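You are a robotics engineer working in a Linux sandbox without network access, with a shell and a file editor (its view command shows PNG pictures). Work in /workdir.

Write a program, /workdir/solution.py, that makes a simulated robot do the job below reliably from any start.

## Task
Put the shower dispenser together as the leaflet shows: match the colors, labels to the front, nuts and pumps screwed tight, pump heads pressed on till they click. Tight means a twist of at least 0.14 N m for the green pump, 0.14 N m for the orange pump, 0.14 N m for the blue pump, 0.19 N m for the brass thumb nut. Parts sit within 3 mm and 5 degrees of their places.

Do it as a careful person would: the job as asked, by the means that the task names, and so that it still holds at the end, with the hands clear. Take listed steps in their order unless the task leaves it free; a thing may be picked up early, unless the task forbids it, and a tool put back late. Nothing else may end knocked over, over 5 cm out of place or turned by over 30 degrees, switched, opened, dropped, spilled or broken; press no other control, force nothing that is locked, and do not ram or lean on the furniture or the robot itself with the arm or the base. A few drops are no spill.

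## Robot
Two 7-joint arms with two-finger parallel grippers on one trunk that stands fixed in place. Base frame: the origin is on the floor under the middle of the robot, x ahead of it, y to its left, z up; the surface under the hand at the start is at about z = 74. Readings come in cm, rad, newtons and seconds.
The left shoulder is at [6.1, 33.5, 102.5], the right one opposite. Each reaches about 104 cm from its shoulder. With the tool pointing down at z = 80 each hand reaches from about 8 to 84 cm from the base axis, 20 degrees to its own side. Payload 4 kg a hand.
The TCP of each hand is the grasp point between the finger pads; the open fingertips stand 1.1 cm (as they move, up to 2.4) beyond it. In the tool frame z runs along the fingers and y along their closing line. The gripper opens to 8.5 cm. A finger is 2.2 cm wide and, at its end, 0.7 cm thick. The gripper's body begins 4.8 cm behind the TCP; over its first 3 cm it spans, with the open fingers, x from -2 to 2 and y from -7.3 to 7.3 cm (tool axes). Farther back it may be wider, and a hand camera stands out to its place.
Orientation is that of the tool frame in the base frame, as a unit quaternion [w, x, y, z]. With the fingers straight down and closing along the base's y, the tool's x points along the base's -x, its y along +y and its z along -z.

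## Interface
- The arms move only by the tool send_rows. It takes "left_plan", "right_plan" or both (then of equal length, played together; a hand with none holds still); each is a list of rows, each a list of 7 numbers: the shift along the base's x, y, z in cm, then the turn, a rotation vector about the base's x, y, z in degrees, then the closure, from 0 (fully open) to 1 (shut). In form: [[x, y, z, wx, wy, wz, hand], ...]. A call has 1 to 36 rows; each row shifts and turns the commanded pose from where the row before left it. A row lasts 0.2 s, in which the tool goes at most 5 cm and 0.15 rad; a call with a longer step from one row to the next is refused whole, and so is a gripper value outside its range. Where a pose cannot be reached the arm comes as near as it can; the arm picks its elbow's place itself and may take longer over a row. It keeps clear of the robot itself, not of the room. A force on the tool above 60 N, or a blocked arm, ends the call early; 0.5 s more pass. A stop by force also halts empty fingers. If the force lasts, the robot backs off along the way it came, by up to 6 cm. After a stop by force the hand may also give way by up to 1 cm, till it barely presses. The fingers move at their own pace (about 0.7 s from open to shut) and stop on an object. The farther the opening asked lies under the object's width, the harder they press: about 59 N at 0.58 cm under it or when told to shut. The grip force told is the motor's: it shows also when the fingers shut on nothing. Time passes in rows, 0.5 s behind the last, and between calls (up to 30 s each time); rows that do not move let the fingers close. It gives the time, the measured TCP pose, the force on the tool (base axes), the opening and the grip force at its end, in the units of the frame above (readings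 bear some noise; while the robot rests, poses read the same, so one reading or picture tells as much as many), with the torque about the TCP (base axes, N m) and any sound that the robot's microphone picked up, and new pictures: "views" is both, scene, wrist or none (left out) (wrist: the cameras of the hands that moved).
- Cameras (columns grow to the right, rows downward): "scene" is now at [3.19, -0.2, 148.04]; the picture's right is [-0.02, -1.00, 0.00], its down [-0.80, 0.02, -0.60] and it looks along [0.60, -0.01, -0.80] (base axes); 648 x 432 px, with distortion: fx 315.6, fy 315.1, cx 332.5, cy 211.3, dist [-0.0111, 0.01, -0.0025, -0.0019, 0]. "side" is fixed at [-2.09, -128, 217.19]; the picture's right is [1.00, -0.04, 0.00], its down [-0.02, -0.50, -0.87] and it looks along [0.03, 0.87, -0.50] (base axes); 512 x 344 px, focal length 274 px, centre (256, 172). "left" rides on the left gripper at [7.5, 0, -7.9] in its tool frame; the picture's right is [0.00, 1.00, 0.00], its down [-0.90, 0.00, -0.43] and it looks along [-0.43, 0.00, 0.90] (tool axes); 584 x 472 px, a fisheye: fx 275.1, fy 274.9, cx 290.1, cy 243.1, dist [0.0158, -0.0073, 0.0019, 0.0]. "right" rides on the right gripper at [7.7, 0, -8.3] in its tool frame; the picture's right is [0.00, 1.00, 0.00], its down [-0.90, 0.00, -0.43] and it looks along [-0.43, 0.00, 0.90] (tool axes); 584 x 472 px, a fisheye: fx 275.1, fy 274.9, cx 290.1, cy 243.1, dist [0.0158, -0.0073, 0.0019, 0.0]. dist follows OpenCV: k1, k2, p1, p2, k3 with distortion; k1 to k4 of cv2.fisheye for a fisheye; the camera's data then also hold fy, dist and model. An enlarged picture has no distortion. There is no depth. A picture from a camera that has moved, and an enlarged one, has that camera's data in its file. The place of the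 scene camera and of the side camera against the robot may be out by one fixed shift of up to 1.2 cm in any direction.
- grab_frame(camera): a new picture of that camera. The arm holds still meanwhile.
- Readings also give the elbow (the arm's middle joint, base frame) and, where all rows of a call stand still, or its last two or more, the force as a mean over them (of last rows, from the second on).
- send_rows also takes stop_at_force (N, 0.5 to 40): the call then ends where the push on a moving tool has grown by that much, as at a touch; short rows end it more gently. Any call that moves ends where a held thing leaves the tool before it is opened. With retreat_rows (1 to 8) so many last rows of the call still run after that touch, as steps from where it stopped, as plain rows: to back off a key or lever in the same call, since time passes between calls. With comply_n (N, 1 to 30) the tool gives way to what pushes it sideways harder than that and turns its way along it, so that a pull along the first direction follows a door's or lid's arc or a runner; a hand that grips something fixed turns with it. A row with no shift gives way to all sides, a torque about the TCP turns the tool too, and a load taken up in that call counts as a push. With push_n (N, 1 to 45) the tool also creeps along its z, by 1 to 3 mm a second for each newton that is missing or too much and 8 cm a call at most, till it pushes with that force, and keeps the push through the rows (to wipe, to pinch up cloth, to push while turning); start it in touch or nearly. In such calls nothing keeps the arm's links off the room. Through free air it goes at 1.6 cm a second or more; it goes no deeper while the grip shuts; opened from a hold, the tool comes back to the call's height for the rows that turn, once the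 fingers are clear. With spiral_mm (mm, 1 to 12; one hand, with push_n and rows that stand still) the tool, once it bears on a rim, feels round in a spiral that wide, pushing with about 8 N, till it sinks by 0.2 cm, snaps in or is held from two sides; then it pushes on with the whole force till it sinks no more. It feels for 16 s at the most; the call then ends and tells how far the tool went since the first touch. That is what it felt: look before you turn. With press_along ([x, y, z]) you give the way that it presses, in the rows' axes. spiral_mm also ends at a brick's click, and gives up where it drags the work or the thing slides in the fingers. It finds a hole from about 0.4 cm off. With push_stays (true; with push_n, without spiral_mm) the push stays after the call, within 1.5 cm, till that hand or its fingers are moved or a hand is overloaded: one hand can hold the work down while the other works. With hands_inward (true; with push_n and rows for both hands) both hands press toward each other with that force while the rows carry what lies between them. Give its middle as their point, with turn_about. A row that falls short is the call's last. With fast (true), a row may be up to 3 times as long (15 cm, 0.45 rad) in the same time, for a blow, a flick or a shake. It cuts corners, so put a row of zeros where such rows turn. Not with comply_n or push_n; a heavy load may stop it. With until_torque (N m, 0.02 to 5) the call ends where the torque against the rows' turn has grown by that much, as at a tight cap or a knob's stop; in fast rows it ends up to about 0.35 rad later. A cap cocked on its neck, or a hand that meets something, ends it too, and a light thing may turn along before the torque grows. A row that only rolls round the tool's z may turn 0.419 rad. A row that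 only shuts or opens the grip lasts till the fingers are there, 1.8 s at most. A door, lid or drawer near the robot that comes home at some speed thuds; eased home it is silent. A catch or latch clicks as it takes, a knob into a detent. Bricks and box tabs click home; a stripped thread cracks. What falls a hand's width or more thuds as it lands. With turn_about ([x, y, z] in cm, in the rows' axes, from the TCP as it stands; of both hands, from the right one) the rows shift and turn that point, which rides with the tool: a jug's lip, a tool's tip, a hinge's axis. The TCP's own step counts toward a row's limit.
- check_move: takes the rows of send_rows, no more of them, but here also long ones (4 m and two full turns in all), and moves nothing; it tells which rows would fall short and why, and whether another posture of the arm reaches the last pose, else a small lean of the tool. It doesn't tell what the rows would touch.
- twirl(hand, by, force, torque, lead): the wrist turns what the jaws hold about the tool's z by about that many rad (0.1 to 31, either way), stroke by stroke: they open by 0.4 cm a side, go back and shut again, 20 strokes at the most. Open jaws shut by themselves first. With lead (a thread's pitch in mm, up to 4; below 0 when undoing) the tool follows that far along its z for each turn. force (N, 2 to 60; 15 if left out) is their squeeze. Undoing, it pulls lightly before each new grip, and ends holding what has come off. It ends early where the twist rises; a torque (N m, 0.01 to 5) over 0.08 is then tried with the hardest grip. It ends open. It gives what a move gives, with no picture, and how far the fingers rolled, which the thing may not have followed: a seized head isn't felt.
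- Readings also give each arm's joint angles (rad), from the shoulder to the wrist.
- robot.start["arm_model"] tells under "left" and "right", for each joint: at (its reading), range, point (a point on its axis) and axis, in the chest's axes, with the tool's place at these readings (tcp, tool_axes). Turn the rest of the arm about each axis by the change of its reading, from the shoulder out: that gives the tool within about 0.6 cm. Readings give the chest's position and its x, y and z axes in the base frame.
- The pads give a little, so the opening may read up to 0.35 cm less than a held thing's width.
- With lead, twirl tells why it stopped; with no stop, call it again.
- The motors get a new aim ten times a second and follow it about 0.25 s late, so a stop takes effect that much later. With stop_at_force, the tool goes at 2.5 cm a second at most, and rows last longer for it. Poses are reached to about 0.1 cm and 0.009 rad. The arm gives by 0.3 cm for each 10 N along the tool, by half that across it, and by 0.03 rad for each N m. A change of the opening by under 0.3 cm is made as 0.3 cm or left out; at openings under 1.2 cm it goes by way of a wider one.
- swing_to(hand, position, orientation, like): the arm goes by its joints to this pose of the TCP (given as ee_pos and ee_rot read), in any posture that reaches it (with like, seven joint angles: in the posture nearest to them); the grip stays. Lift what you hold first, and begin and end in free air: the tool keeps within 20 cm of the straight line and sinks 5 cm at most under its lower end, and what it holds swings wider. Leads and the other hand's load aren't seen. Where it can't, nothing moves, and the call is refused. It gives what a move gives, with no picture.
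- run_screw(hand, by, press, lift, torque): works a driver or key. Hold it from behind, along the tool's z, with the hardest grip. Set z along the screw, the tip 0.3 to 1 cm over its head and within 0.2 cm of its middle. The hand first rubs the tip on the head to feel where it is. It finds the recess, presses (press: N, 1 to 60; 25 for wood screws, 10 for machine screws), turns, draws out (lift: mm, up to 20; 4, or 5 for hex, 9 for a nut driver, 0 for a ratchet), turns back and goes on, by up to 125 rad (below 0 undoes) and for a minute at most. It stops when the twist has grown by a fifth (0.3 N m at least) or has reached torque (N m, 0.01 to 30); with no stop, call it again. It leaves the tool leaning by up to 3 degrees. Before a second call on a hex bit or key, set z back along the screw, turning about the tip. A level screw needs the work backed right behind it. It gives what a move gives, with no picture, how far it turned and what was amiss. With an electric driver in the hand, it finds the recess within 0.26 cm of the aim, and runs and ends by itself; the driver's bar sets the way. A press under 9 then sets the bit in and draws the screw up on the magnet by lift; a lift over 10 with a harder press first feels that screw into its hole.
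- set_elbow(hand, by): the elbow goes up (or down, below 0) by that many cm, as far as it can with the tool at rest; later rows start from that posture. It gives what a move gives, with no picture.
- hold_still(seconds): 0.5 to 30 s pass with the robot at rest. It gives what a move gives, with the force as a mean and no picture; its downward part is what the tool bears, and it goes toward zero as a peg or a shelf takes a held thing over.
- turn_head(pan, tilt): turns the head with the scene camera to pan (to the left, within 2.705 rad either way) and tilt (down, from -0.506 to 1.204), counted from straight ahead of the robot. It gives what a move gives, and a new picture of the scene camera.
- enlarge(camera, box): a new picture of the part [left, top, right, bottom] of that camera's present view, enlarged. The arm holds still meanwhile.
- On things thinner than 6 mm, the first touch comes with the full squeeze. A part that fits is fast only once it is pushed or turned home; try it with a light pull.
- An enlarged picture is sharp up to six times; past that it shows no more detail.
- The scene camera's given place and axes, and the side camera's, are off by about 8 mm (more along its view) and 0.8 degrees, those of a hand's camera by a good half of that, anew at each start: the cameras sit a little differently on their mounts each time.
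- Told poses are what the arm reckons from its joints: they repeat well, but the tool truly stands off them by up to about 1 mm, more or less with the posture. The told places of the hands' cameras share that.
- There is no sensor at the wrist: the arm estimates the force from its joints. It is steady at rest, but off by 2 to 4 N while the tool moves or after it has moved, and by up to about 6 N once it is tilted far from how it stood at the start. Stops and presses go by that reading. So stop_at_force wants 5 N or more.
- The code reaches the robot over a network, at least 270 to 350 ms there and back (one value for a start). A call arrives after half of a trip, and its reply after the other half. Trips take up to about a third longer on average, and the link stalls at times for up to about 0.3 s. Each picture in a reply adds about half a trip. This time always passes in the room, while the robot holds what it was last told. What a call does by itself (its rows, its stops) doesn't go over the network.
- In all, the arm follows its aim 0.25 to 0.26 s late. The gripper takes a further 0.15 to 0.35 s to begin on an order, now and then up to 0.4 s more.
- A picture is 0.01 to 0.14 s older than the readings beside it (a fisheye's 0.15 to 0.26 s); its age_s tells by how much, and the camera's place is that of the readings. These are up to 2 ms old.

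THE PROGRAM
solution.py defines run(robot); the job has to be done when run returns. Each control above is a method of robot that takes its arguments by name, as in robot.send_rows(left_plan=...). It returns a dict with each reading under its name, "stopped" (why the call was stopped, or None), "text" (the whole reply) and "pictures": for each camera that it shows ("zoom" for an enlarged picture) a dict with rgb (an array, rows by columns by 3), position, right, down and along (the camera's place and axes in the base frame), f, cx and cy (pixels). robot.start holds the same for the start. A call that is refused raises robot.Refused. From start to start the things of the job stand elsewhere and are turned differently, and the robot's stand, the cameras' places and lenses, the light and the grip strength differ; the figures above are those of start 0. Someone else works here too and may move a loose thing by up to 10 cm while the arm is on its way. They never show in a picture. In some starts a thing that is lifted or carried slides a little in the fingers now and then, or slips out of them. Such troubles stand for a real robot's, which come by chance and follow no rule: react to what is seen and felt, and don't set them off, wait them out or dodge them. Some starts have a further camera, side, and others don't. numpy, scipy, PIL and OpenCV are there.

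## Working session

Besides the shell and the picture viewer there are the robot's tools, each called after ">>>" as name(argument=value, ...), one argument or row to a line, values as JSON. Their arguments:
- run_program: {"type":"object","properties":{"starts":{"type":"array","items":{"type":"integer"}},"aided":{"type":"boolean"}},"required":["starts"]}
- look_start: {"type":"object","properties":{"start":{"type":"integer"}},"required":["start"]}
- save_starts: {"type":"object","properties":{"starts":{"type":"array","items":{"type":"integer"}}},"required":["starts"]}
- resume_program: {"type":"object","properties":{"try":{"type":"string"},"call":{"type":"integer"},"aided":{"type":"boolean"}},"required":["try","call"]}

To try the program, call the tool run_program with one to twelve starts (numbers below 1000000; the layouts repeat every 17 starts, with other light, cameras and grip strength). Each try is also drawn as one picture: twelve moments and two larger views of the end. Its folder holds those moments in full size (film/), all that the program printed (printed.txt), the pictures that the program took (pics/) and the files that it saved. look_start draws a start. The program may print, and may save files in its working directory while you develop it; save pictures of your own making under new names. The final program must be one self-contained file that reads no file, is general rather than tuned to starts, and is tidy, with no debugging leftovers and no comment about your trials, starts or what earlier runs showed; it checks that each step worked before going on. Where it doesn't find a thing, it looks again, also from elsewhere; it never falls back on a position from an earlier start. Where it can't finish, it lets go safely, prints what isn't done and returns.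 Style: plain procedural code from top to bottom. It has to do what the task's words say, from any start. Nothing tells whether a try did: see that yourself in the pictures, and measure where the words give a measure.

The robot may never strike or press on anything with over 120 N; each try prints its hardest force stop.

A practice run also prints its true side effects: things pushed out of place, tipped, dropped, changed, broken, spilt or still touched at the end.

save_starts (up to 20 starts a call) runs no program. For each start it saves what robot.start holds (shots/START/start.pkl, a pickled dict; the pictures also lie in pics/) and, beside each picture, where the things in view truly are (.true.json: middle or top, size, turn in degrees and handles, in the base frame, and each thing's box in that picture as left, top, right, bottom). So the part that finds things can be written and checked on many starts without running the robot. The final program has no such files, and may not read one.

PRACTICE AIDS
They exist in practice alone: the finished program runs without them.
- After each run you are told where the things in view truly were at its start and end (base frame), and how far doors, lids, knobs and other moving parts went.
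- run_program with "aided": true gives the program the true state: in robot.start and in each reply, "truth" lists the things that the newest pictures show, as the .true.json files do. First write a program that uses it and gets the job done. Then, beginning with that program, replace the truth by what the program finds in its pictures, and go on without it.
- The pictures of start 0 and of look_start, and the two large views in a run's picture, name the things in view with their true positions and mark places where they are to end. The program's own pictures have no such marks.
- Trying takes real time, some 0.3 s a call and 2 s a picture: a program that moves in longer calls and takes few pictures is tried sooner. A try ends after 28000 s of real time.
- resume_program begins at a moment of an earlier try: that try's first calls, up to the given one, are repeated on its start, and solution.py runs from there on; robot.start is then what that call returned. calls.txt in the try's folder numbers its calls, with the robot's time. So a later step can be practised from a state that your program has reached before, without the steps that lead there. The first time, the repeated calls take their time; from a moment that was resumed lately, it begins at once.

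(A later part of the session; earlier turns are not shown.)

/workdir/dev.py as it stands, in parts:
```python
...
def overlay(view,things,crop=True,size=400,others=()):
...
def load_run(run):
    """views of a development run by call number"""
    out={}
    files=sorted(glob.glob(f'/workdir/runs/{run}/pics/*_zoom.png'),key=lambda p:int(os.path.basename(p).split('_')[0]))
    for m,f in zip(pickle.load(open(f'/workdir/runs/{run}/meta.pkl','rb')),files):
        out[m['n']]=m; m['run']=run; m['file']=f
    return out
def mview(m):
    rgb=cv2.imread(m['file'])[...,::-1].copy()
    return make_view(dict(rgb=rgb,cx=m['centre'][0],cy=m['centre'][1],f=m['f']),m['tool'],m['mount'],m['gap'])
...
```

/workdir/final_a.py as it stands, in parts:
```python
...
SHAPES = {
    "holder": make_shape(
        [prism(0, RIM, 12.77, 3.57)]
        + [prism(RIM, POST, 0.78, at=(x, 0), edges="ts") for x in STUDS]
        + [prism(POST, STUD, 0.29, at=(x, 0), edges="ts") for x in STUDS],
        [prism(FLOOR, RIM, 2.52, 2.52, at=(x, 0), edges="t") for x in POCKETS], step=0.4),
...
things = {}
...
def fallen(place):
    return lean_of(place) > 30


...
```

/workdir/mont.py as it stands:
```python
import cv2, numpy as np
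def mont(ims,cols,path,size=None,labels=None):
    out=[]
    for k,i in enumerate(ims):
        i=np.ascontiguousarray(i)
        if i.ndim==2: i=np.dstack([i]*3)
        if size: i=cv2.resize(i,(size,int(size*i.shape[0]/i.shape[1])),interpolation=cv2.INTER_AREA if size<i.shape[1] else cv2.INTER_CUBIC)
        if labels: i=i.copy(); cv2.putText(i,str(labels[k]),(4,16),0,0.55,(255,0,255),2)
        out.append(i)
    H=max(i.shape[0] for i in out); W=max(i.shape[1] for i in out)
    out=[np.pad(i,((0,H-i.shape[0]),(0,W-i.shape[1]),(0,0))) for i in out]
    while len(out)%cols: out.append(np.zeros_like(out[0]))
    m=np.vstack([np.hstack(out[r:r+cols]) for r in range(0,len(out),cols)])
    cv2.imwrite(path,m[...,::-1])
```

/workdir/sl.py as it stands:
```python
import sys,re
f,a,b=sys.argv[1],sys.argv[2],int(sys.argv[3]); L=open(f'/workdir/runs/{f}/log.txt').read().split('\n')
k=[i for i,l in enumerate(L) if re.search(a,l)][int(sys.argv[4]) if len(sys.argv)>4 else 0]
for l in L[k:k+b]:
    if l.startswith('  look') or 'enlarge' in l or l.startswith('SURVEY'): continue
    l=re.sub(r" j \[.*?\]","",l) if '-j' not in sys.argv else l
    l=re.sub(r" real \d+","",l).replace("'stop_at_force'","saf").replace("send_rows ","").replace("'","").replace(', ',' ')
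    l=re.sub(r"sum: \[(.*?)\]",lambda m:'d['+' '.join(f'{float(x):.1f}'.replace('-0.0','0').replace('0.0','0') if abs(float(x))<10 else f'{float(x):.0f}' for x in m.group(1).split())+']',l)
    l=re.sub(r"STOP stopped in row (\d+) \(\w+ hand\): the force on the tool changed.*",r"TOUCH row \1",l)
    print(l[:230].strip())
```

>>> run_program(
  starts=[73,71,75,82],
  aided=true,
)

```text
start 73: the program ran to its end; ended at 2035 s after 506 calls; force stops 0; side effects: sd rack tipped; sd bottle blue on the floor; picture: runs/022_start73/film.png
truly, at the start (base frame, cm): dispenser holder middle [53.5, -4.4, 80.6], turned -134.0 degrees; green shampoo bottle middle [63.3, 27.7, 80.6], turned 129.0 degrees; orange conditioner bottle middle [56.7, 15.0, 80.6], turned 144.0 degrees; blue body wash bottle middle [54.8, 37.0, 80.6], turned 27.0 degrees; lock bar middle [42.6, 23.8, 74.4], turned 104.0 degrees; green pump middle [74.2, -36.5, 82.1], turned -84.0 degrees; pump head middle [56.9, -20.7, 74.9], turned 179.0 degrees; orange pump middle [73.1, -26.2, 82.1], turned -84.0 degrees; pump head middle [55.4, -29.5, 74.9], turned 32.0 degrees; blue pump middle [73.6, -31.4, 82.1], turned -84.0 degrees; pump head middle [45.9, -37.5, 74.9], turned -47.0 degrees; brass thumb nut middle [41.2, -21.8, 74.7], turned -70.0 degrees; brass thumb nut middle [45.8, -22.7, 74.7], turned 4.0 degrees; pump drying stand middle [73.6, -31.4, 79.0], turned -84.0 degrees; shower dispenser leaflet middle [79.2, 2.3, 87.3], turned -90.0 degrees
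truly, at the end (base frame, cm): dispenser holder middle [53.5, -4.4, 80.6], turned -134.0 degrees; green shampoo bottle middle [57.8, 0.2, 81.4], turned -134.0 degrees; orange conditioner bottle middle [52.5, -3.8, 82.2], turned -133.0 degrees; blue body wash bottle middle [51.8, 12.4, 2.4], turned -134.0 degrees; lock bar middle [42.5, 23.8, 74.4], turned 104.0 degrees; green pump middle [65.1, -28.8, 75.6], turned -15.0 degrees; pump head middle [56.9, -20.7, 74.9], turned 179.0 degrees; orange pump middle [62.3, -35.0, 75.6], turned 160.0 degrees; pump head middle [54.2, -27.9, 74.9], turned 27.0 degrees; blue pump middle [68.1, -4.1, 75.6], turned -6.0 degrees; pump head middle [45.9, -37.5, 74.9], turned -47.0 degrees; brass thumb nut middle [41.2, -21.8, 74.7], turned -70.0 degrees; brass thumb nut middle [45.8, -22.7, 74.7], turned 4.0 degrees; pump drying stand middle [61.6, -12.8, 78.4], turned -50.0 degrees

start 71: the program ran to its end; ended at 1084 s after 278 calls; force stops 0; side effects: none; picture: runs/022_start71/film.png
truly, at the start (base frame, cm): dispenser holder middle [55.5, -5.0, 80.6], turned -90.0 degrees; green shampoo bottle middle [63.8, 15.3, 80.6], turned 55.0 degrees; orange conditioner bottle middle [65.3, -1.0, 80.6], turned -66.0 degrees; blue body wash bottle middle [75.3, 29.8, 80.6], turned 135.0 degrees; lock bar middle [44.9, -2.9, 74.4], turned -94.0 degrees; green pump middle [65.4, -39.0, 82.1], turned -89.0 degrees; pump head middle [66.0, -14.0, 74.9], turned -86.0 degrees; orange pump middle [65.2, -28.6, 82.1], turned -89.0 degrees; pump head middle [46.4, -22.4, 74.9], turned -83.0 degrees; blue pump middle [65.3, -33.8, 82.1], turned -89.0 degrees; pump head middle [48.4, -39.0, 74.9], turned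 95.0 degrees; brass thumb nut middle [42.8, -27.7, 74.7], turned -81.0 degrees; brass thumb nut middle [47.6, -32.2, 74.7], turned 86.0 degrees; pump drying stand middle [65.3, -33.8, 79.0], turned -89.0 degrees
truly, at the end (base frame, cm): dispenser holder middle [55.5, -5.0, 80.6], turned -90.0 degrees; green shampoo bottle middle [55.5, 1.2, 81.4], turned -90.0 degrees; orange conditioner bottle middle [55.5, -5.0, 81.4], turned -90.0 degrees; blue body wash bottle middle [55.6, -11.2, 81.4], turned -90.0 degrees; lock bar middle [63.7, -4.6, 74.4], turned -99.0 degrees; green pump middle [65.4, -39.0, 82.1], turned -89.0 degrees; pump head middle [69.0, -15.0, 74.9], turned -94.0 degrees; orange pump middle [65.2, -28.6, 82.1], turned -89.0 degrees; pump head middle [46.4, -22.4, 74.9], turned -83.0 degrees; blue pump middle [65.3, -33.8, 82.1], turned -89.0 degrees; pump head middle [48.4, -39.0, 74.9], turned 95.0 degrees; brass thumb nut middle [42.8, -27.7, 74.7], turned -81.0 degrees; brass thumb nut middle [47.6, -32.2, 74.7], turned 86.0 degrees; pump drying stand middle [65.3, -33.8, 79.0], turned -89.0 degrees

start 75: the program ran to its end; ended at 1556 s after 406 calls; force stops 0; side effects: sd pump orange on the floor; picture: runs/022_start75/film.png
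truly, at the start (base frame, cm): dispenser holder middle [57.1, 1.0, 80.6], turned -82.0 degrees; green shampoo bottle middle [74.1, 32.8, 80.6], turned 120.0 degrees; orange conditioner bottle middle [42.2, 1.9, 80.6], turned 81.0 degrees; blue body wash bottle middle [65.6, 33.2, 80.6], turned -170.0 degrees; lock bar middle [51.2, 29.6, 74.4], turned -126.0 degrees; green pump middle [65.0, -33.6, 82.1], turned -83.0 degrees; pump head middle [53.6, -17.8, 74.9], turned -51.0 degrees; orange pump middle [63.7, -23.3, 82.1], turned -83.0 degrees; pump head middle [48.4, -25.7, 74.9], turned -114.0 degrees; blue pump middle [64.3, -28.4, 82.1], turned -83.0 degrees; pump head middle [53.6, -39.1, 74.9], turned 166.0 degrees; brass thumb nut middle [41.7, -25.7, 74.7], turned -70.0 degrees; brass thumb nut middle [48.0, -37.0, 74.7], turned -55.0 degrees; pump drying stand middle [64.3, -28.4, 79.0], turned -83.0 degrees; shower dispenser leaflet middle [76.8, 4.2, 87.3], turned -91.0 degrees
truly, at the end (base frame, cm): dispenser holder middle [57.1, 1.0, 80.6], turned -82.0 degrees; green shampoo bottle middle [56.1, 7.1, 81.4], turned -82.0 degrees; orange conditioner bottle middle [57.1, 1.0, 81.4], turned -81.0 degrees; blue body wash bottle middle [58.0, -5.1, 81.4], turned -82.0 degrees; lock bar middle [57.1, 1.0, 85.6], turned 98.0 degrees; green pump middle [56.1, 7.1, 85.4], turned -111.0 degrees; pump head middle [53.6, -17.8, 74.9], turned -51.0 degrees; orange pump middle [22.2, 10.1, 5.0], turned 77.0 degrees; pump head middle [48.4, -25.7, 74.9], turned -114.0 degrees; blue pump middle [48.0, -1.9, 75.6], turned -40.0 degrees; pump head middle [53.6, -39.1, 74.9], turned 166.0 degrees; brass thumb nut middle [41.7, -25.7, 74.7], turned -70.0 degrees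; brass thumb nut middle [48.0, -37.0, 74.7], turned -55.0 degrees; pump drying stand middle [64.3, -28.4, 79.0], turned -83.0 degrees

start 82: the program ran to its end; ended at 1651 s after 425 calls; force stops 0; side effects: sd nut on the floor; picture: runs/022_start82/film.png
truly, at the start (base frame, cm): dispenser holder middle [58.2, 0.2, 80.6], turned -118.0 degrees; green shampoo bottle middle [45.5, 37.2, 80.6], turned -160.0 degrees; orange conditioner bottle middle [56.4, 32.8, 80.6], turned -134.0 degrees; blue body wash bottle middle [73.7, 33.2, 80.6], turned 101.0 degrees; lock bar middle [51.4, 21.8, 74.4], turned -165.0 degrees; green pump middle [62.7, -35.0, 82.1], turned -96.0 degrees; pump head middle [42.4, -15.6, 74.9], turned -93.0 degrees; orange pump middle [63.7, -24.7, 82.1], turned -96.0 degrees; pump head middle [51.3, -27.4, 74.9], turned -116.0 degrees; blue pump middle [63.2, -29.9, 82.1], turned -96.0 degrees; pump head middle [47.7, -38.5, 74.9], turned -95.0 degrees; brass thumb nut middle [45.3, -21.7, 74.7], turned 71.0 degrees; brass thumb nut middle [44.6, -32.4, 74.7], turned -116.0 degrees; pump drying stand middle [63.2, -29.9, 79.0], turned -96.0 degrees; shower dispenser leaflet middle [80.2, -2.9, 87.3], turned -90.0 degrees
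truly, at the end (base frame, cm): dispenser holder middle [58.2, 0.2, 80.6], turned -118.0 degrees; green shampoo bottle middle [61.1, 5.6, 81.4], turned -118.0 degrees; orange conditioner bottle middle [58.2, 0.2, 81.4], turned -119.0 degrees; blue body wash bottle middle [55.3, -5.3, 81.4], turned -118.0 degrees; lock bar middle [58.1, 0.1, 85.6], turned 62.0 degrees; green pump middle [62.7, -35.0, 82.1], turned -96.0 degrees; pump head middle [42.4, -15.6, 74.9], turned -93.0 degrees; orange pump middle [63.7, -24.7, 82.1], turned -96.0 degrees; pump head middle [41.8, 21.9, 74.9], turned 43.0 degrees; blue pump middle [63.2, -29.9, 82.1], turned -96.0 degrees; pump head middle [44.9, -2.5, 74.9], turned 48.0 degrees; brass thumb nut middle [-29.4, 56.5, 0.7], turned -163.0 degrees; brass thumb nut middle [63.5, 10.0, 87.4], turned -68.0 degrees; pump drying stand middle [63.2, -29.9, 79.0], turned -96.0 degrees
```

```bash
cd /workdir; for s in 73 71; do echo == $s; grep -E "^(ITEM|CHAOS|TRUE|TROUBLE2|GIVEUP|RECOVERED|DRAG|EXAMINE|PLAN|CRASH)" runs/022_start$s/log.txt | sed -E 's/ end \[[^]]*\]//; s/, / /g' | cut -c1-170 | sed -n '/CHAOS/,$p'; done
```

```text
== 73
CHAOS drop blue bottle [2.44 -5.47 0.0]
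ITEM blue bottle* 538.5
TRUE blue bottle ['[-11.2 -12.9 -71.5] yaw -0 tilt 90']
TROUBLE2 could not find the blue bottle
GIVEUP blue bottle
ITEM green pump* 739.9
TRUE green pump ['[8.9 37.2 8.1] yaw 50 tilt 0']
PLAN green pump right pitch 0.0 0.0 cost 2.91
CHAOS drop green pump [-1.98 5.34 0.0]
ITEM green pump* 867.0
TRUE green pump ['[6.5 25.9 1.6] yaw 153 tilt 90']
EXAMINE green pump ['90:2.06'] [67.02 -25.42 75.77] err [-0.27 0.03 0.18] lean 89.6/90
PLAN green pump right pitch 55.0 34.56 cost 63.13
PLAN green pump right pitch 0.0 0.0 cost 36.24
DRAG from green pump [67.33 -27.07 75.78] lean 89.56 shift [-4.52 13.25 0.0]
DRAG expected [62.81 -13.82 75.78]
EXAMINE green pump ['90:0.83' '90:0.81']  missing
TROUBLE2 cannot make out how the green pump rests
TRUE green pump ['[6.4 26.8 1.6] yaw 150 tilt 90']
EXAMINE green pump ['0:0.99' '90:2.04'] [67.76 -25.92 75.76] err [-0.36 0.01 0.18] lean 89.3/90
PLAN green pump right pitch 55.0 34.27 cost 80.7
PLAN green pump right pitch 15.0 15.0 cost 38.43
DRAG from green pump [67.94 -27.59 75.78] lean 89.27 shift [-3.55 4.84 0.0]
DRAG expected [64.39 -22.75 75.78]
EXAMINE green pump ['90:1.36']  missing
TROUBLE2 cannot make out how the green pump rests
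TRUE green pump ['[6.4 27.0 1.6] yaw 152 tilt 90']
EXAMINE green pump ['0:1.00' '90:2.11'] [67.91 -26.09 75.85] err [-0.3 -0.04 0.25] lean 89.7/90
PLAN green pump right pitch 55.0 34.66 cost 76.41
PLAN green pump right pitch 15.0 15.0 cost 38.36
DRAG from green pump [68.2 -27.74 75.85] lean 89.66 shift [-3.73 4.7 0.0]
DRAG expected [64.47 -23.04 75.85]
EXAMINE green pump ['90:1.40']  missing
TROUBLE2 cannot make out how the green pump rests
TRUE green pump ['[7.5 27.1 1.6] yaw 142 tilt 90']
EXAMINE green pump ['90:1.94'] [67.59 -26.92 75.74] err [-0.34 -0.05 0.15] lean 89.1/90
PLAN green pump right pitch 55.0 34.09 cost 64.99
PLAN green pump right pitch 30.0 30.0 cost 44.42
DRAG from green pump [67.46 -28.65 75.75] lean 89.09 shift [-3.74 7.07 0.0]
DRAG expected [63.72 -21.58 75.75]
EXAMINE green pump ['90:1.40']  missing
TROUBLE2 cannot make out how the green pump rests
GIVEUP green pump
ITEM orange pump* 1416.0
TRUE orange pump ['[2.1 29.3 8.1] yaw 50 tilt 0']
PLAN orange pump right pitch 0.01 0.0 cost 3.06
CHAOS drop orange pump [5.76 3.72 0.0]
ITEM orange pump 1515.0
TRUE orange pump ['[3.7 24.7 2.8] yaw -144 tilt 111']
EXAMINE orange pump ['0:1.06' '90:1.59' '90:1.45'] [67.07 -23.9 75.79] err [-0.0 -0.11 -1.17] lean 99.5/111
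PLAN orange pump left pitch 55.0 44.49 cost 29.83
PLAN orange pump right pitch 0.0 0.0 cost 2.31
EXAMINE orange pump ['90:1.43']  missing
TROUBLE2 cannot make out how the orange pump rests
TRUE orange pump ['[16.4 27.4 2.1] yaw -66 tilt 99']
EXAMINE orange pump ['0:1.00' '90:1.81' '90:1.86'] [61.36 -36.97 75.98] err [-0.31 -0.13 -0.25] lean 98.3/99
PLAN orange pump right pitch 55.0 43.31 cost 30.74
PLAN orange pump right pitch 15.0 15.0 cost 36.51
DRAG from orange pump [61.59 -35.33 75.85] lean 98.31 shift [4.2 13.35 0.0]
TROUBLE2 the right hand met something on its way down
TRUE orange pump ['[16.1 27.6 2.1] yaw -69 tilt 99']
EXAMINE orange pump ['90:1.12']  missing
TROUBLE2 cannot make out how the orange pump rests
TRUE orange pump ['[16.2 27.6 2.1] yaw -69 tilt 99']
EXAMINE orange pump ['0:1.08' '90:1.59' '90:1.83'] [61.51 -36.93 76.11] err [-0.28 -0.12 -0.13] lean 98.6/99
PLAN orange pump right pitch 55.0 43.55 cost 4.0
TROUBLE2 the orange bottle is not where it should be
GIVEUP orange pump
== 71
CHAOS drop bar [-0.69 3.64 0.0]
ITEM bar* 266.5
TRUE bar ['[-1.8 12.8 1.5] yaw 8 tilt 4']
EXAMINE bar ['0:2.10'] [68.36 -3.25 74.96] err [0.06 -0.05 0.96] yaw 0.1 lean 4.5/4
PLAN bar left pitch 4.54 0.02 cost 26.5
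DRAG from bar [68.35 -3.21 75.41] lean 4.54 shift [-2.78 1.13 0.0]
DRAG expected [65.58 -2.08 75.41]
EXAMINE bar ['0:1.66'] [66.14 -1.88 73.9] err [0.24 0.12 -0.1] yaw 0.9 lean 1.3/4
PLAN bar left pitch 1.27 0.02 cost 6.76
TROUBLE2 the bar is not where it should be
TRUE bar ['[-2.8 10.4 1.5] yaw 8 tilt 4']
EXAMINE bar ['0:2.15'] [65.91 -1.98 74.95] err [0.01 0.02 0.95] yaw -0.0 lean 3.9/4
PLAN bar right pitch 3.93 0.03 cost 6.74
CHAOS drop bar [3.2 4.15 0.0]
ITEM bar* 538.3
TRUE bar ['[-0.7 6.1 0.5] yaw -0 tilt 0']
EXAMINE bar ['0:2.21'] [61.64 -4.18 74.01] err [0.04 0.02 0.01] yaw 0.6 lean 0.0/0
PLAN bar right pitch 0.04 0.05 cost 113.07
DRAG from bar [61.64 -4.18 74.46] lean 0.04 shift [3.73 -1.45 0.0]
TROUBLE2 the left hand did not find the bar
TRUE bar ['[0.1 6.3 0.5] yaw -0 tilt 0']
EXAMINE bar ['0:2.19'] [61.67 -4.91 74.05] err [-0.03 0.09 0.05] yaw 0.5 lean 0.1/0
PLAN bar right pitch 0.11 0.06 cost 117.33
DRAG from bar [61.67 -4.91 74.5] lean 0.11 shift [3.79 1.27 0.0]
TROUBLE2 the left hand did not find the bar
TRUE bar ['[0.9 6.2 0.5] yaw -0 tilt 0']
EXAMINE bar ['0:2.17'] [61.72 -5.73 74.02] err [0.02 0.07 0.02] yaw 0.5 lean 0.1/0
PLAN bar right pitch 0.12 0.08 cost 114.2
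DRAG from bar [61.72 -5.73 74.47] lean 0.12 shift [3.58 -1.78 0.0]
TROUBLE2 the left hand did not find the bar
TRUE bar ['[0.1 6.3 0.5] yaw -0 tilt 0']
EXAMINE bar ['0:2.17'] [61.79 -4.97 74.01] err [-0.01 0.03 0.01] yaw 0.5 lean 0.2/0
PLAN bar right pitch 0.21 0.1 cost 113.22
DRAG from bar [61.79 -4.97 74.46] lean 0.21 shift [2.92 0.7 0.0]
DRAG expected [64.71 -4.27 74.46]
EXAMINE bar ['0:2.21'] [63.7 -4.52 74.02] err [0.0 0.08 0.02] yaw -0.2 lean 0.3/0
PLAN bar right pitch 8.24 8.07 cost 87.38
DRAG from bar [63.7 -4.52 74.47] lean 0.34 shift [0.9 0.44 0.0]
TROUBLE2 the left hand did not find the bar
GIVEUP bar
```

```bash
cd /workdir; for s in 75 82; do echo == $s; grep -E "^(ITEM|CHAOS|TRUE|TROUBLE2|GIVEUP|RECOVERED|DRAG|EXAMINE|PLAN|CRASH)" runs/022_start$s/log.txt | sed -E 's/ end \[[^]]*\]//; s/, / /g' | cut -c1-190 | sed -n '/CHAOS/,$p'; done; for s in 73 71 75 82; do mkdir -p keep/022_start$s; cp runs/022_start$s/{meta.pkl,log.txt} keep/022_start$s/; done
```

```text
== 75
CHAOS drop green pump [6.34 -4.63 0.0]
ITEM green pump* 348.0
TRUE green pump ['[6.3 -9.0 1.7] yaw -67 tilt 90']
EXAMINE green pump ['90:2.02'] [48.22 -4.98 75.59] err [0.01 0.03 -0.0] lean 89.4/90
PLAN green pump right pitch 55.0 34.44 cost 13.69
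PLAN green pump left pitch 15.0 15.0 cost 5.83
EXAMINE green pump ['90:2.04'] [42.45 -11.37 75.51] err [-0.02 0.02 0.0] lean 90.3/90
PLAN green pump right pitch 55.0 35.26 cost 6.59
CHAOS drop green pump [-7.72 -4.67 0.0]
ITEM green pump 538.8
TRUE green pump ['[14.4 -9.6 1.7] yaw -101 tilt 90']
EXAMINE green pump ['90:2.10'] [49.81 -12.83 75.6] err [0.17 0.02 0.0] lean 90.0/90
PLAN green pump left pitch 55.0 35.0 cost 259.88
PLAN green pump right pitch 30.0 30.0 cost 8.49
EXAMINE green pump ['90:1.98'] [43.94 7.77 75.51] err [0.2 0.02 0.01] lean 90.0/90
PLAN green pump left pitch 55.0 35.03 cost 5.61
RECOVERED green pump
ITEM orange pump* 739.6
PLAN orange pump right pitch 0.0 0.0 cost 3.65
CHAOS drop orange pump [1.28 -4.22 0.0]
ITEM orange pump* 767.8
TRUE orange pump ['[6.5 -14.7 1.8] yaw 156 tilt 90']
EXAMINE orange pump ['90:2.06'] [41.85 -7.11 75.66] err [0.02 0.31 0.06] lean 90.4/90
PLAN orange pump right pitch 64.0 26.38 cost 9.7
TROUBLE2 the right hand did not get the orange pump
TRUE orange pump ['[6.5 -14.7 1.8] yaw 156 tilt 90']
EXAMINE orange pump ['90:2.08'] [41.82 -7.09 75.63] err [-0.0 0.33 0.02] lean 90.3/90
PLAN orange pump right pitch 64.0 26.29 cost 14.66
PLAN orange pump left pitch 0.0 0.0 cost 0.0
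EXAMINE orange pump ['90:2.14'] [41.85 -0.95 75.53] err [0.02 0.23 0.03] lean 89.9/90
PLAN orange pump right pitch 55.0 34.94 cost 6.09
CHAOS drop orange pump [-7.13 -4.07 0.0]
ITEM orange pump 1093.9
TRUE orange pump ['[-13.9 -33.3 -68.8] yaw 159 tilt 60']
EXAMINE orange pump ['90:1.12']  missing
TROUBLE2 cannot make out how the orange pump rests
TRUE orange pump ['[-13.9 -33.2 -68.8] yaw 159 tilt 60']
TROUBLE2 could not find the orange pump
GIVEUP orange pump
ITEM blue pump* 1418.0
TRUE blue pump ['[30.1 2.8 8.3] yaw -1 tilt 0']
PLAN blue pump right pitch 0.0 0.0 cost 3.5
CHAOS drop blue pump [0.5 -4.75 0.0]
== 82
CHAOS drop first nut [-2.49 -5.58 -0.0]
ITEM first nut 347.9
TRUE first nut ['[-2.8 -5.3 0.7] yaw 143 tilt 0' '[35.1 3.6 0.7] yaw 2 tilt 0']
PLAN first nut right pitch 8.0 8.0 cost 5.79
RECOVERED first nut
ITEM green head* 454.9
PLAN green head right pitch 0.0 0.0 cost 2.18
CHAOS drop green head [3.86 3.59 0.0]
ITEM green head* 479.9
TRUE green head ['[21.4 -6.5 0.9] yaw 25 tilt 0' '[-7.0 7.0 0.9] yaw 7 tilt 85' '[39.1 8.9 0.9] yaw 23 tilt 0']
EXAMINE green head ['0:1.70' '85:2.07' '85:1.64' '180:1.71'] [68.77 1.89 75.1] err [0.08 0.07 0.28] lean 84.9/85
PLAN green head right pitch 36.0 48.87 cost 207.89
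PLAN green head left pitch 0.0 0.0 cost 67.11
DRAG from green head [67.78 3.17 75.18] lean 84.87 shift [-3.08 -16.72 0.0]
DRAG expected [64.69 -13.54 75.18]
EXAMINE green head ['0:0.92' '85:0.99' '85:0.99' '180:0.94' '0:0.91' '85:0.96' '85:0.95' '180:0.88' '0:1.36' '85:1.38' '85:1.25' '180:1.37']  missing
TROUBLE2 cannot make out how the green head rests
TRUE green head ['[21.4 -6.4 0.9] yaw 25 tilt 0' '[-1.0 10.4 0.9] yaw 50 tilt 85' '[39.0 9.2 0.9] yaw 23 tilt 0']
PLAN green head right pitch 0.0 0.0 cost 0.01
CHAOS drop green head [3.83 -5.32 0.0]
ITEM green head 771.8
TRUE green head ['[21.4 -6.4 0.9] yaw 25 tilt 0' '[-1.0 10.4 0.9] yaw 50 tilt 85' '[8.7 -10.4 0.9] yaw 166 tilt 85']
EXAMINE green head ['0:1.68' '85:1.61' '85:2.04' '180:1.68'] [68.69 -2.55 75.51] err [-0.1 0.04 0.7] lean 84.8/85
PLAN green head left pitch 28.0 56.8 cost 153.09
PLAN green head right pitch 15.0 15.0 cost 19.72
EXAMINE green head ['0:1.62' '85:1.70' '85:1.91' '180:1.67'] [44.15 13.6 75.08] err [-0.33 0.08 0.27] lean 84.6/85
PLAN green head left pitch 55.0 29.61 cost 1.01
EXAMINE green head ['0:2.15' '85:1.61' '85:1.61' '180:1.77'] [44.39 19.11 74.0] err [-0.04 0.03 -0.0] yaw 0.1 lean 0.0/0
PLAN green head right pitch 0.0 0.0 cost 4.12
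RECOVERED green head
ITEM second nut* 1075.5
EXAMINE second nut ['0:2.09' '90:1.55' '180:1.67'] [54.89 5.21 73.98] err [-0.01 0.01 -0.02] yaw -0.0 lean 0.0/0
PLAN second nut right pitch 8.0 8.01 cost 10.78
CHAOS drop second nut [-5.79 -2.03 0.0]
ITEM second nut 1140.8
TRUE second nut ['[-8.1 -103.9 -73.2] yaw -45 tilt 0' '[-11.1 0.0 13.4] yaw 50 tilt 0']
EXAMINE second nut ['0:0.97' '90:1.01' '180:0.96']  missing
TROUBLE2 cannot make out how the second nut rests
TRUE second nut ['[-7.8 -103.9 -73.2] yaw -45 tilt 0' '[-11.1 -0.0 13.4] yaw 50 tilt 0']
EXAMINE second nut ['0:1.18' '90:1.49' '180:0.88']  missing
TROUBLE2 cannot make out how the second nut rests
TRUE second nut ['[-7.8 -103.9 -73.2] yaw -45 tilt 0' '[-11.1 -0.0 13.4] yaw 50 tilt 0']
EXAMINE second nut ['0:1.32' '90:1.49']  missing
TROUBLE2 cannot make out how the second nut rests
TRUE second nut ['[-8.5 -103.9 -73.2] yaw -45 tilt 0' '[-11.1 0.1 13.4] yaw 50 tilt 0']
EXAMINE second nut ['0:1.24' '90:1.55'] [72.42 14.79 74.97] err [8.14 4.81 -12.51] lean 94.6/0
PLAN second nut left pitch 28.0 66.56 cost 115.34
PLAN second nut left pitch 0.0 0.0 cost 25.49
DRAG from second nut [71.64 14.81 74.89] lean 94.56 shift [-14.95 5.71 0.0]
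DRAG expected [56.69 20.52 74.89]
EXAMINE second nut ['0:0.75' '90:0.79' '180:0.75']  missing
TROUBLE2 cannot make out how the second nut rests
GIVEUP second nut
```

```bash
cd /workdir; python3 sl.py 022_start71 "DRAG from" 9 1; python3 sl.py 022_start73 "DRAG from" 9 0;  python3 sl.py 022_start73 "PLAN orange pump right pitch 0.0 0.0" 22 0
```

```text
DRAG from bar [61.64 -4.18 74.46] lean 0.04 shift [3.73 -1.45 0.0]
172 r {n: 5 d[0 0 14 0.5 -0.8 0]} t 640.6 p [58.81 0.58 107.92] yaw -59.7 lean 1.0 F [-1.7 1.2 -2.2] Tz 0.15 gap 8.52 0.1
173 swing_to r {position: [52.0 -36.0 108.0] orientation: [0 1 0 0] like: [0 0.4 0 1.4 0 1.34 0]} t 645.7 p [51.98 -36.02 108.01] yaw 179.8 lean 0.2 F [-2.0 0.5 -0.8] Tz 0.1 gap 8.52 0.1
174 l {n: 13 d[9.6 -37 -16 0 0 0.2]} t 650.0 p [61.62 -1.09 92.52] yaw -179.9 lean 0.2 F [-0.8 -0.1 -1.3] Tz 0.05 gap 0.0 29.2
175 l {saf: 10 n: 6 d[0 0 -13 0.1 0.1 -0.1]} t 656.6 p [61.59 -1.08 79.31] yaw -179.9 lean 0.1 F [0.2 0.3 0.5] Tz 0.09 gap 0.0 29.5
176 l {saf: 6 n: 10 d[0 0 -2.4 0.1 0 -0.1]} t 659.5 p [61.63 -1.14 77.24] yaw -179.9 lean 0.4 F [0.1 2.1 5.3] Tz 0.08 gap 0.0 26.7
TROUBLE2 the left hand did not find the bar
177 l {n: 1 d[0 0 0 0 0 0]} t 661.4 p [61.64 -1.15 77.28] yaw -179.9 lean 0.3 F [0.9 1.1 1.6] Tz 0.05 gap 1.39 0.1
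178 l {n: 9 d[-0.2 0.1 31 -2.6 -4.2 0]} t 664.1 p [61.46 -0.98 107.63] yaw -179.9 lean 4.9 F [0.1 0.7 -1.4] Tz -0.04 gap 1.39 0.0
DRAG from green pump [67.33 -27.07 75.78] lean 89.56 shift [-4.52 13.25 0.0]
247 r {n: 19 d[2.3 -2.2 -3.2 0.1 -0.1 -105]} t 969.0 p [66.79 -24.56 92.59] yaw -165.1 lean 0.3 F [-0.9 -0.8 1.2] Tz -0.06 gap 0.0 37.0
248 r {saf: 10 n: 5 d[-0.1 0 -11 -0.2 0.1 0.1]} t 974.5 p [66.69 -24.62 81.78] yaw -165.1 lean 0.2 F [0.1 -0.3 0.9] Tz 0.15 gap 0.0 36.6
249 r {saf: 6 n: 13 d[0 0.1 -3.6 0.2 0 0.1]} t 977.7 p [66.82 -24.46 79.58] yaw -165.1 lean 0.2 F [-0.3 -0.5 0.5] Tz 0.0 gap 0.0 36.0  TOUCH row 12
250 r {push_n: 7 n: 24 d[-4.5 13 0 0 0 0]} t 983.3 p [62.48 -11.57 76.47] yaw -165.1 lean 0.5 F [0.9 -3.2 7.0] Tz 0.03 gap 0.0 36.3
251 r {n: 4 d[0 0 5.0 0 0 0]} t 984.9 p [62.15 -11.37 81.0] yaw -165.1 lean 0.2 F [-0.9 -0.2 -1.1] Tz -0.16 gap 0.0 36.3
DRAG expected [62.81 -13.82 75.78]
252 r {n: 25 d[-2.1 -7.2 15 0 0.2 -135]} t 990.7 p [60.22 -18.49 95.79] yaw 60.3 lean 0.3 F [-0.2 -0.5 0.2] Tz -0.1 gap 8.51 0.0
PLAN orange pump right pitch 0.0 0.0 end [61.7 -37.63 75.86] cost 2.31
403 r {n: 9 d[-0.1 -4.3 -3.8 0.1 0.1 41]} t 1612.9 p [65.88 -23.43 92.56] yaw -18.8 lean 0.4 F [0.5 -0.7 0.8] Tz 0.11 gap 4.72 0.0
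404 r {saf: 10 n: 5 d[0 -0.1 -11 0.1 -0.4 -0.2]} t 1618.5 p [65.87 -23.5 81.62] yaw -18.8 lean 0.1 F [-1.2 -1.2 1.2] Tz 0.06 gap 4.72 0.1
FIT take orange pump share [0.61] moved [0.08 0.18 0.0] err [0.11 0.26 -1.16] lean 99.5/111
406 r {saf: 8 n: 5 d[0 0.1 -5.1 0 0.1 3.5]} t 1622.2 p [65.92 -23.43 76.54] yaw -15.5 lean 0.1 F [1.4 -0.7 1.9] Tz 0.18 gap 4.72 0.1
407 r {n: 1 d[0 0 0 0 0 0]} t 1624.3 p [65.92 -23.43 76.59] yaw -15.5 lean 0.1 F [1.3 -0.9 1.9] Tz 0.17 gap 3.12 45.9
408 r {n: 36 d[-3.6 -12 16 0.4 0.2 -212]} t 1632.4 p [62.2 -35.15 92.9] yaw 132.8 lean 0.2 F [-0.3 -0.4 -0.8] Tz 0.01 gap 3.12 45.6
409 r {n: 11 d[-1.0 -3.5 0 0.1 0.1 -62]} t 1635.4 p [61.1 -38.57 92.74] yaw 71.4 lean 0.2 F [0.5 0.1 -1.9] Tz 0.0 gap 3.12 45.5
410 r {saf: 10 n: 4 d[0.2 -0.2 -7.1 -0.1 -0.2 -0.4]} t 1639.6 p [61.26 -38.86 85.66] yaw 70.9 lean 0.3 F [-1.3 -1.8 -1.7] Tz -0.04 gap 3.12 45.5
411 r {saf: 7 n: 8 d[0 0 -7.5 0.4 -0.1 0.2]} t 1643.3 p [61.36 -38.84 80.25] yaw 71.0 lean 0.9 F [-0.8 -0.5 2.5] Tz -0.08 gap 3.12 46.3  TOUCH row 7
412 r {n: 1 d[0 0 0 0 0 0]} t 1644.7 p [61.36 -38.83 80.29] yaw 71.0 lean 0.7 F [-0.7 -0.4 2.0] Tz -0.14 gap 4.67 0.0
413 r {n: 6 d[0 0 5.0 0 0 0]} t 1646.8 p [61.34 -38.83 85.29] yaw 71.0 lean 0.5 F [0.0 -1.5 -0.1] Tz -0.17 gap 4.67 0.1
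414 r {n: 6 d[-2.0 -1.9 14 -0.2 0.4 -11]} t 1648.8 p [59.33 -40.76 99.25] yaw 60.1 lean 0.3 F [0.5 -0.2 1.4] Tz -0.02 gap 8.48 0.1
416 r {n: 21 d[8.2 4.7 0.1 -0.1 -0.5 120]} t 1654.4 p [67.56 -36.07 99.26] yaw 179.9 lean 0.2 F [-0.2 -2.4 0.6] Tz 0.06 gap 8.48 0.1
418 r {n: 21 d[-8.2 4.8 0.1 -0.2 -0.2 120]} t 1659.9 p [59.3 -31.22 99.24] yaw -60.3 lean 0.4 F [-0.3 0.2 1.9] Tz -0.02 gap 8.48 0.1
EXAMINE orange pump [90:1.43]  missing
TROUBLE cannot make out how the orange pump rests
TROUBLE2 cannot make out how the orange pump rests
```

```bash
cd /workdir; python3 - <<'E'
import cv2,glob
from mont import mont
F=sorted(glob.glob('runs/022_start73/film/*.png')); print([f.split('/')[-1] for f in F], cv2.imread(F[0]).shape)
from dev import *
V=load_run('022_start73'); K=[n for n,m in V.items() if n>395]; print([(n,V[n]['tag'][:3]) for n in K])
ims=[cv2.imread(V[n]['file'])[...,::-1] for n in K if V[n]['tag'] in('take','examine','set_down')]
mont(ims,6,'pics/q10.png',size=300,labels=[f"{n} {V[n]['tag']}" for n in K if V[n]['tag'] in('take','examine','set_down')])
E
python3 sl.py 022_start73 "PLAN orange pump right pitch 55.0 43.55" 24 0 | cut -c1-200
```

```text
['00_0s.png', '01_51s.png', '02_127s.png', '03_187s.png', '04_296s.png', '05_428s.png', '06_696s.png', '07_969s.png', '08_1293s.png', '09_1513s.png', '10_1774s.png', '11_2035s.png'] (400, 640, 3)
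[(396, 'sur'), (398, 'exa'), (400, 'exa'), (402, 'exa'), (405, 'tak'), (415, 'exa'), (417, 'exa'), (419, 'exa'), (423, 'sur'), (425, 'sur'), (427, 'sur'), (431, 'sur'), (433, 'sur'), (435, 'sur'), (437, 'exa'), (439, 'exa'), (441, 'exa'), (448, 'sur'), (450, 'sur'), (452, 'sur'), (456, 'sur'), (458, 'sur'), (460, 'sur'), (464, 'exa'), (466, 'exa'), (468, 'exa'), (472, 'sur'), (474, 'sur'), (476, 'sur'), (480, 'sur'), (482, 'sur'), (484, 'sur'), (486, 'exa'), (488, 'exa'), (490, 'exa'), (493, 'tak'), (498, 'set')]
PLAN orange pump right pitch 55.0 43.55 end [53.51 -4.42 87.3] cost 4.0
491 r {n: 20 d[4.1 -4.7 -2.8 67 22 -86]} t 1985.2 p [60.55 -39.36 92.54] yaw -110.8 lean 54.9 F [-1.2 0.1 0.7] Tz -0.21 gap 4.67 0.3
492 r {saf: 10 n: 5 d[0 0 -12 0.1 0.1 0]} t 1991.1 p [60.53 -39.33 80.92] yaw -110.8 lean 55.4 F [0.4 1.0 2.3] Tz 0.02 gap 4.67 0.1
FIT take orange pump share [0.75] moved [-0.05 -0.08 0.0] err [-0.35 -0.19 -0.13] lean 98.6/99
494 r {saf: 8 n: 5 d[0 -0.1 -4.2 -0.4 0 0]} t 1994.3 p [60.57 -39.41 76.82] yaw -110.6 lean 55.0 F [0.8 1.1 0.5] Tz 0.15 gap 4.67 0.1
495 r {n: 1 d[0 0 0 0 0 0]} t 1996.2 p [60.57 -39.43 76.86] yaw -110.7 lean 54.9 F [0.9 0.9 0.7] Tz 0.14 gap 3.07 45.6
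496 r {n: 25 d[-8.1 36 23 -107 -37 44]} t 2002.1 p [52.6 -3.86 100.24] yaw -28.6 lean 43.8 F [1.2 -0.5 1.8] Tz 0.06 gap 3.07 45.6
497 r {saf: 10 n: 3 d[-0.1 0 -0.5 0 0.2 -0.1]} t 2003.5 p [52.49 -3.91 99.76] yaw -28.6 lean 43.8 F [0.1 -0.2 1.7] Tz 0.13 gap 3.07 45.8
LOAD orange pump share [0.77 0.59 0.94] moved [-0.22 -0.02 0.26 0.38 -8.19 -0.44] err [-0.33 0.17 0.29] yaw -0.0 lean 8.3/8
FIT set_down orange bottle share [0.4] moved [0.0 0.0 0.0] err [0.97 -0.64 -0.3] yaw -0.5 lean 0.2/11
TROUBLE the orange bottle is not where it should be
TROUBLE2 the orange bottle is not where it should be
GIVEUP orange pump
499 r {n: 20 d[8.0 -36 0.5 116 37 -38]} t 2009.3 p [60.48 -39.62 100.21] yaw -111.2 lean 63.1 F [0.9 0.1 3.4] Tz -0.04 gap 3.07 46.0
500 r {saf: 10 n: 6 d[0 0 -14 -0.1 -0.1 -0.2]} t 2016.3 p [60.49 -39.62 85.79] yaw -111.2 lean 63.1 F [-0.4 0.5 2.2] Tz 0.02 gap 3.07 45.5
501 r {saf: 7 n: 8 d[0 0 -7.5 -0.1 -0.1 -0.2]} t 2020.5 p [60.48 -39.61 78.32] yaw -111.7 lean 63.2 F [0.7 -0.1 2.9] Tz 0.04 gap 3.07 45.6
502 r {saf: 6 n: 11 d[0 0 -2.7 -0.1 0 0.3]} t 2023.4 p [60.45 -39.61 76.63] yaw -111.1 lean 63.0 F [1.2 -0.5 2.5] Tz 0.11 gap 3.07 46.0  TOUCH row 10
503 r {n: 1 d[0 0 0 0 0 0]} t 2025.0 p [60.45 -39.61 76.63] yaw -111.1 lean 63.1 F [1.2 -0.3 1.9] Tz 0.1 gap 4.72 0.1
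504 r {n: 6 d[0 0 5.0 0 0 0]} t 2027.0 p [60.42 -39.64 81.58] yaw -111.1 lean 63.0 F [-1.0 -0.8 2.2] Tz -0.23 gap 4.72 0.1
505 r {n: 8 d[0 0 26 0 0 0]} t 2029.5 p [60.48 -39.64 108.07] yaw -111.2 lean 62.8 F [0.2 -0.2 2.3] Tz -0.15 gap 4.72 0.1
506 swing_to r {position: [52.0 -36.0 108.0] orientation: [0 1 0 0] like: [0 0.4 0 1.4 0 1.34 0]} t 2035.3 p [52.03 -35.95 108.05] yaw 179.9 lean 0.1 F [-0.4 -1.0 0.5] Tz -0.24 gap 4.72 0.1
END
```

View /workdir/pics/q10.png

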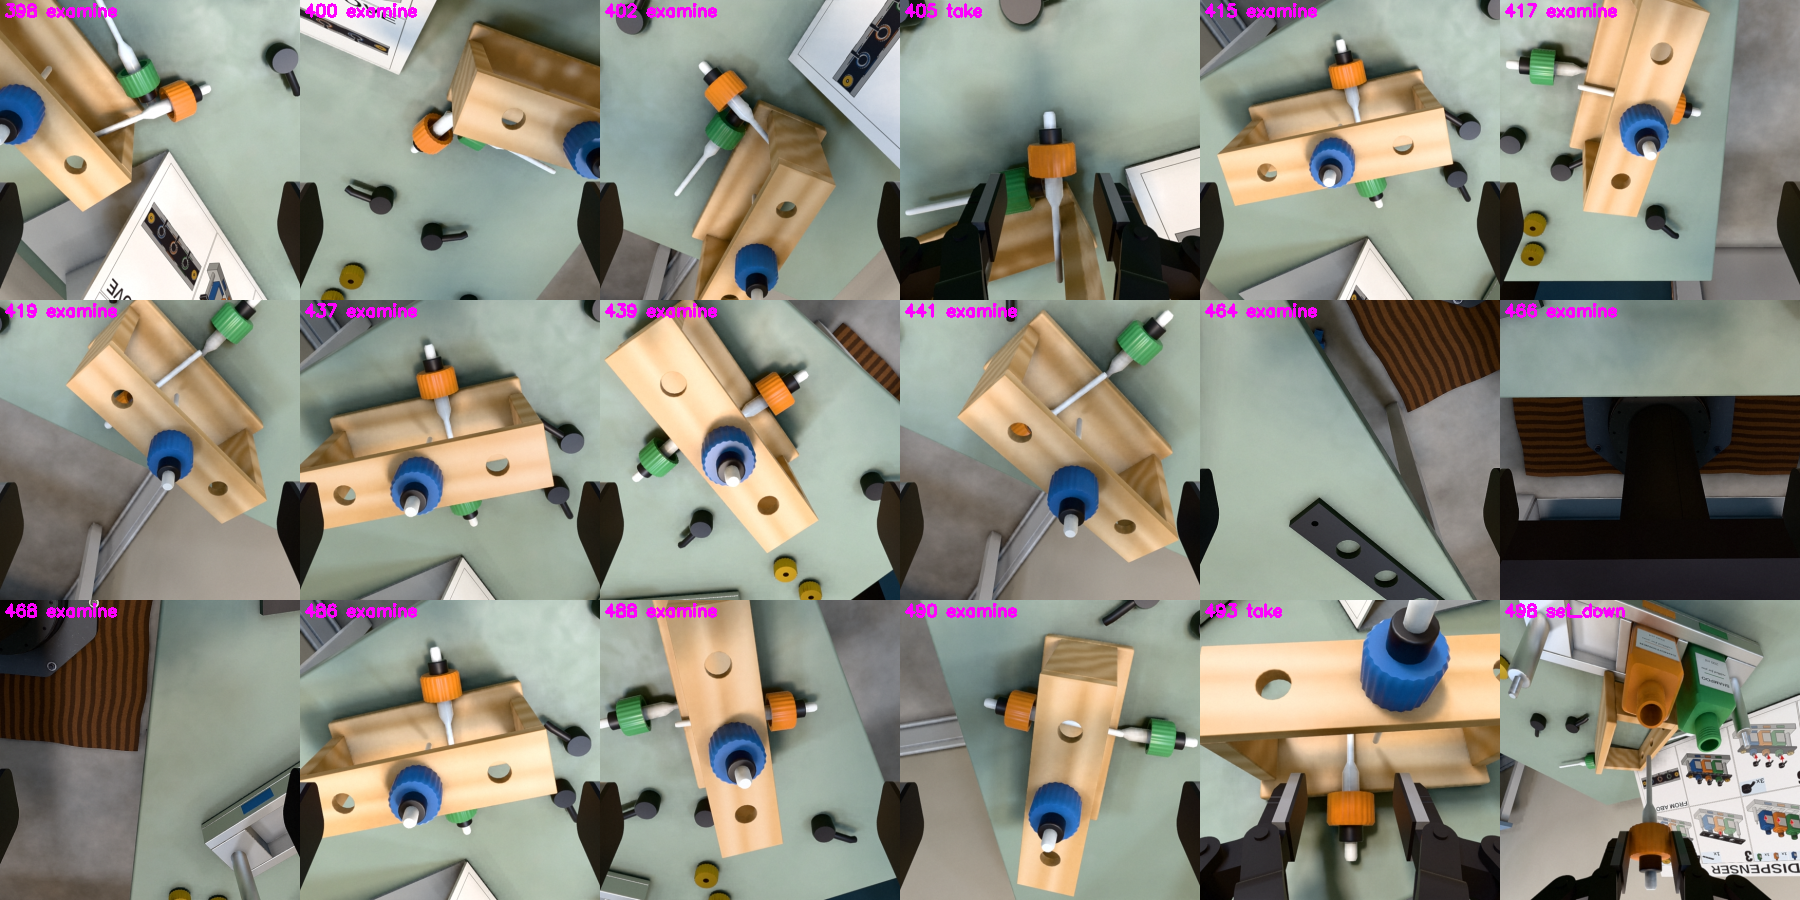

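```bash
cd /workdir; python3 sl.py 022_start75 "PLAN orange pump right pitch 64" 9 0 | cut -c1-200; python3 - <<'E'
from dev import *
V=load_run('022_start75'); ims=[]; lab=[]
for n,m in V.items():
    if m['job']=='orange pump' and m['tag'] in('take','examine') and fallen(m['things']['orange pump']) and len(ims)<4:
        things.clear(); things.update(m['things']); ims.append(overlay(mview(m),[(SHAPES['pump'],things['orange pump'])],crop=False)); lab.append(f"{n} {m['tag']}")
mont(ims,4,'pics/q10.png',size=440,labels=lab)
E
```

```text
PLAN orange pump right pitch 64.0 26.38 end [57.12 0.87 87.3] cost 9.7
243 r {n: 25 d[-1.7 -3.8 0.2 48 -80 -110]} t 876.2 p [39.05 -6.21 95.86] yaw 163.9 lean 63.9 F [-0.8 0.4 0.5] Tz -0.03 gap 4.68 0.0
244 r {saf: 10 n: 6 d[0 -0.1 -16 0.1 -0.1 -0.2]} t 882.9 p [39.0 -6.35 82.03] yaw 163.9 lean 63.9 F [-0.1 0.0 0.4] Tz 0.11 gap 4.68 0.0 SHORT out of reach approached as far as the arm can: row 5 (row 
FIT take orange pump share [0.86] moved [-0.07 0.04 -0.0] err [-0.05 0.35 0.05] lean 90.4/90
246 r {saf: 8 n: 6 d[0 0.1 -5.8 0.1 -0.1 -0.3]} t 884.7 p [39.0 -6.35 82.04] yaw 163.9 lean 63.9 F [-0.1 0.0 0.4] Tz 0.1 gap 4.68 0.1 SHORT out of reach approached as far as the arm can: row 1 (row 1:
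247 r {n: 1 d[0 0 0 0 0 0]} t 886.4 p [38.99 -6.35 82.04] yaw 163.7 lean 64.2 F [0.0 -0.5 0.3] Tz 0.08 gap 0.0 40.3
TROUBLE2 the right hand did not get the orange pump
248 r {n: 1 d[0 0 0 0 0 0]} t 888.0 p [38.99 -6.34 82.04] yaw 163.9 lean 64.2 F [0.0 -0.4 0.4] Tz 0.07 gap 1.4 0.1
```

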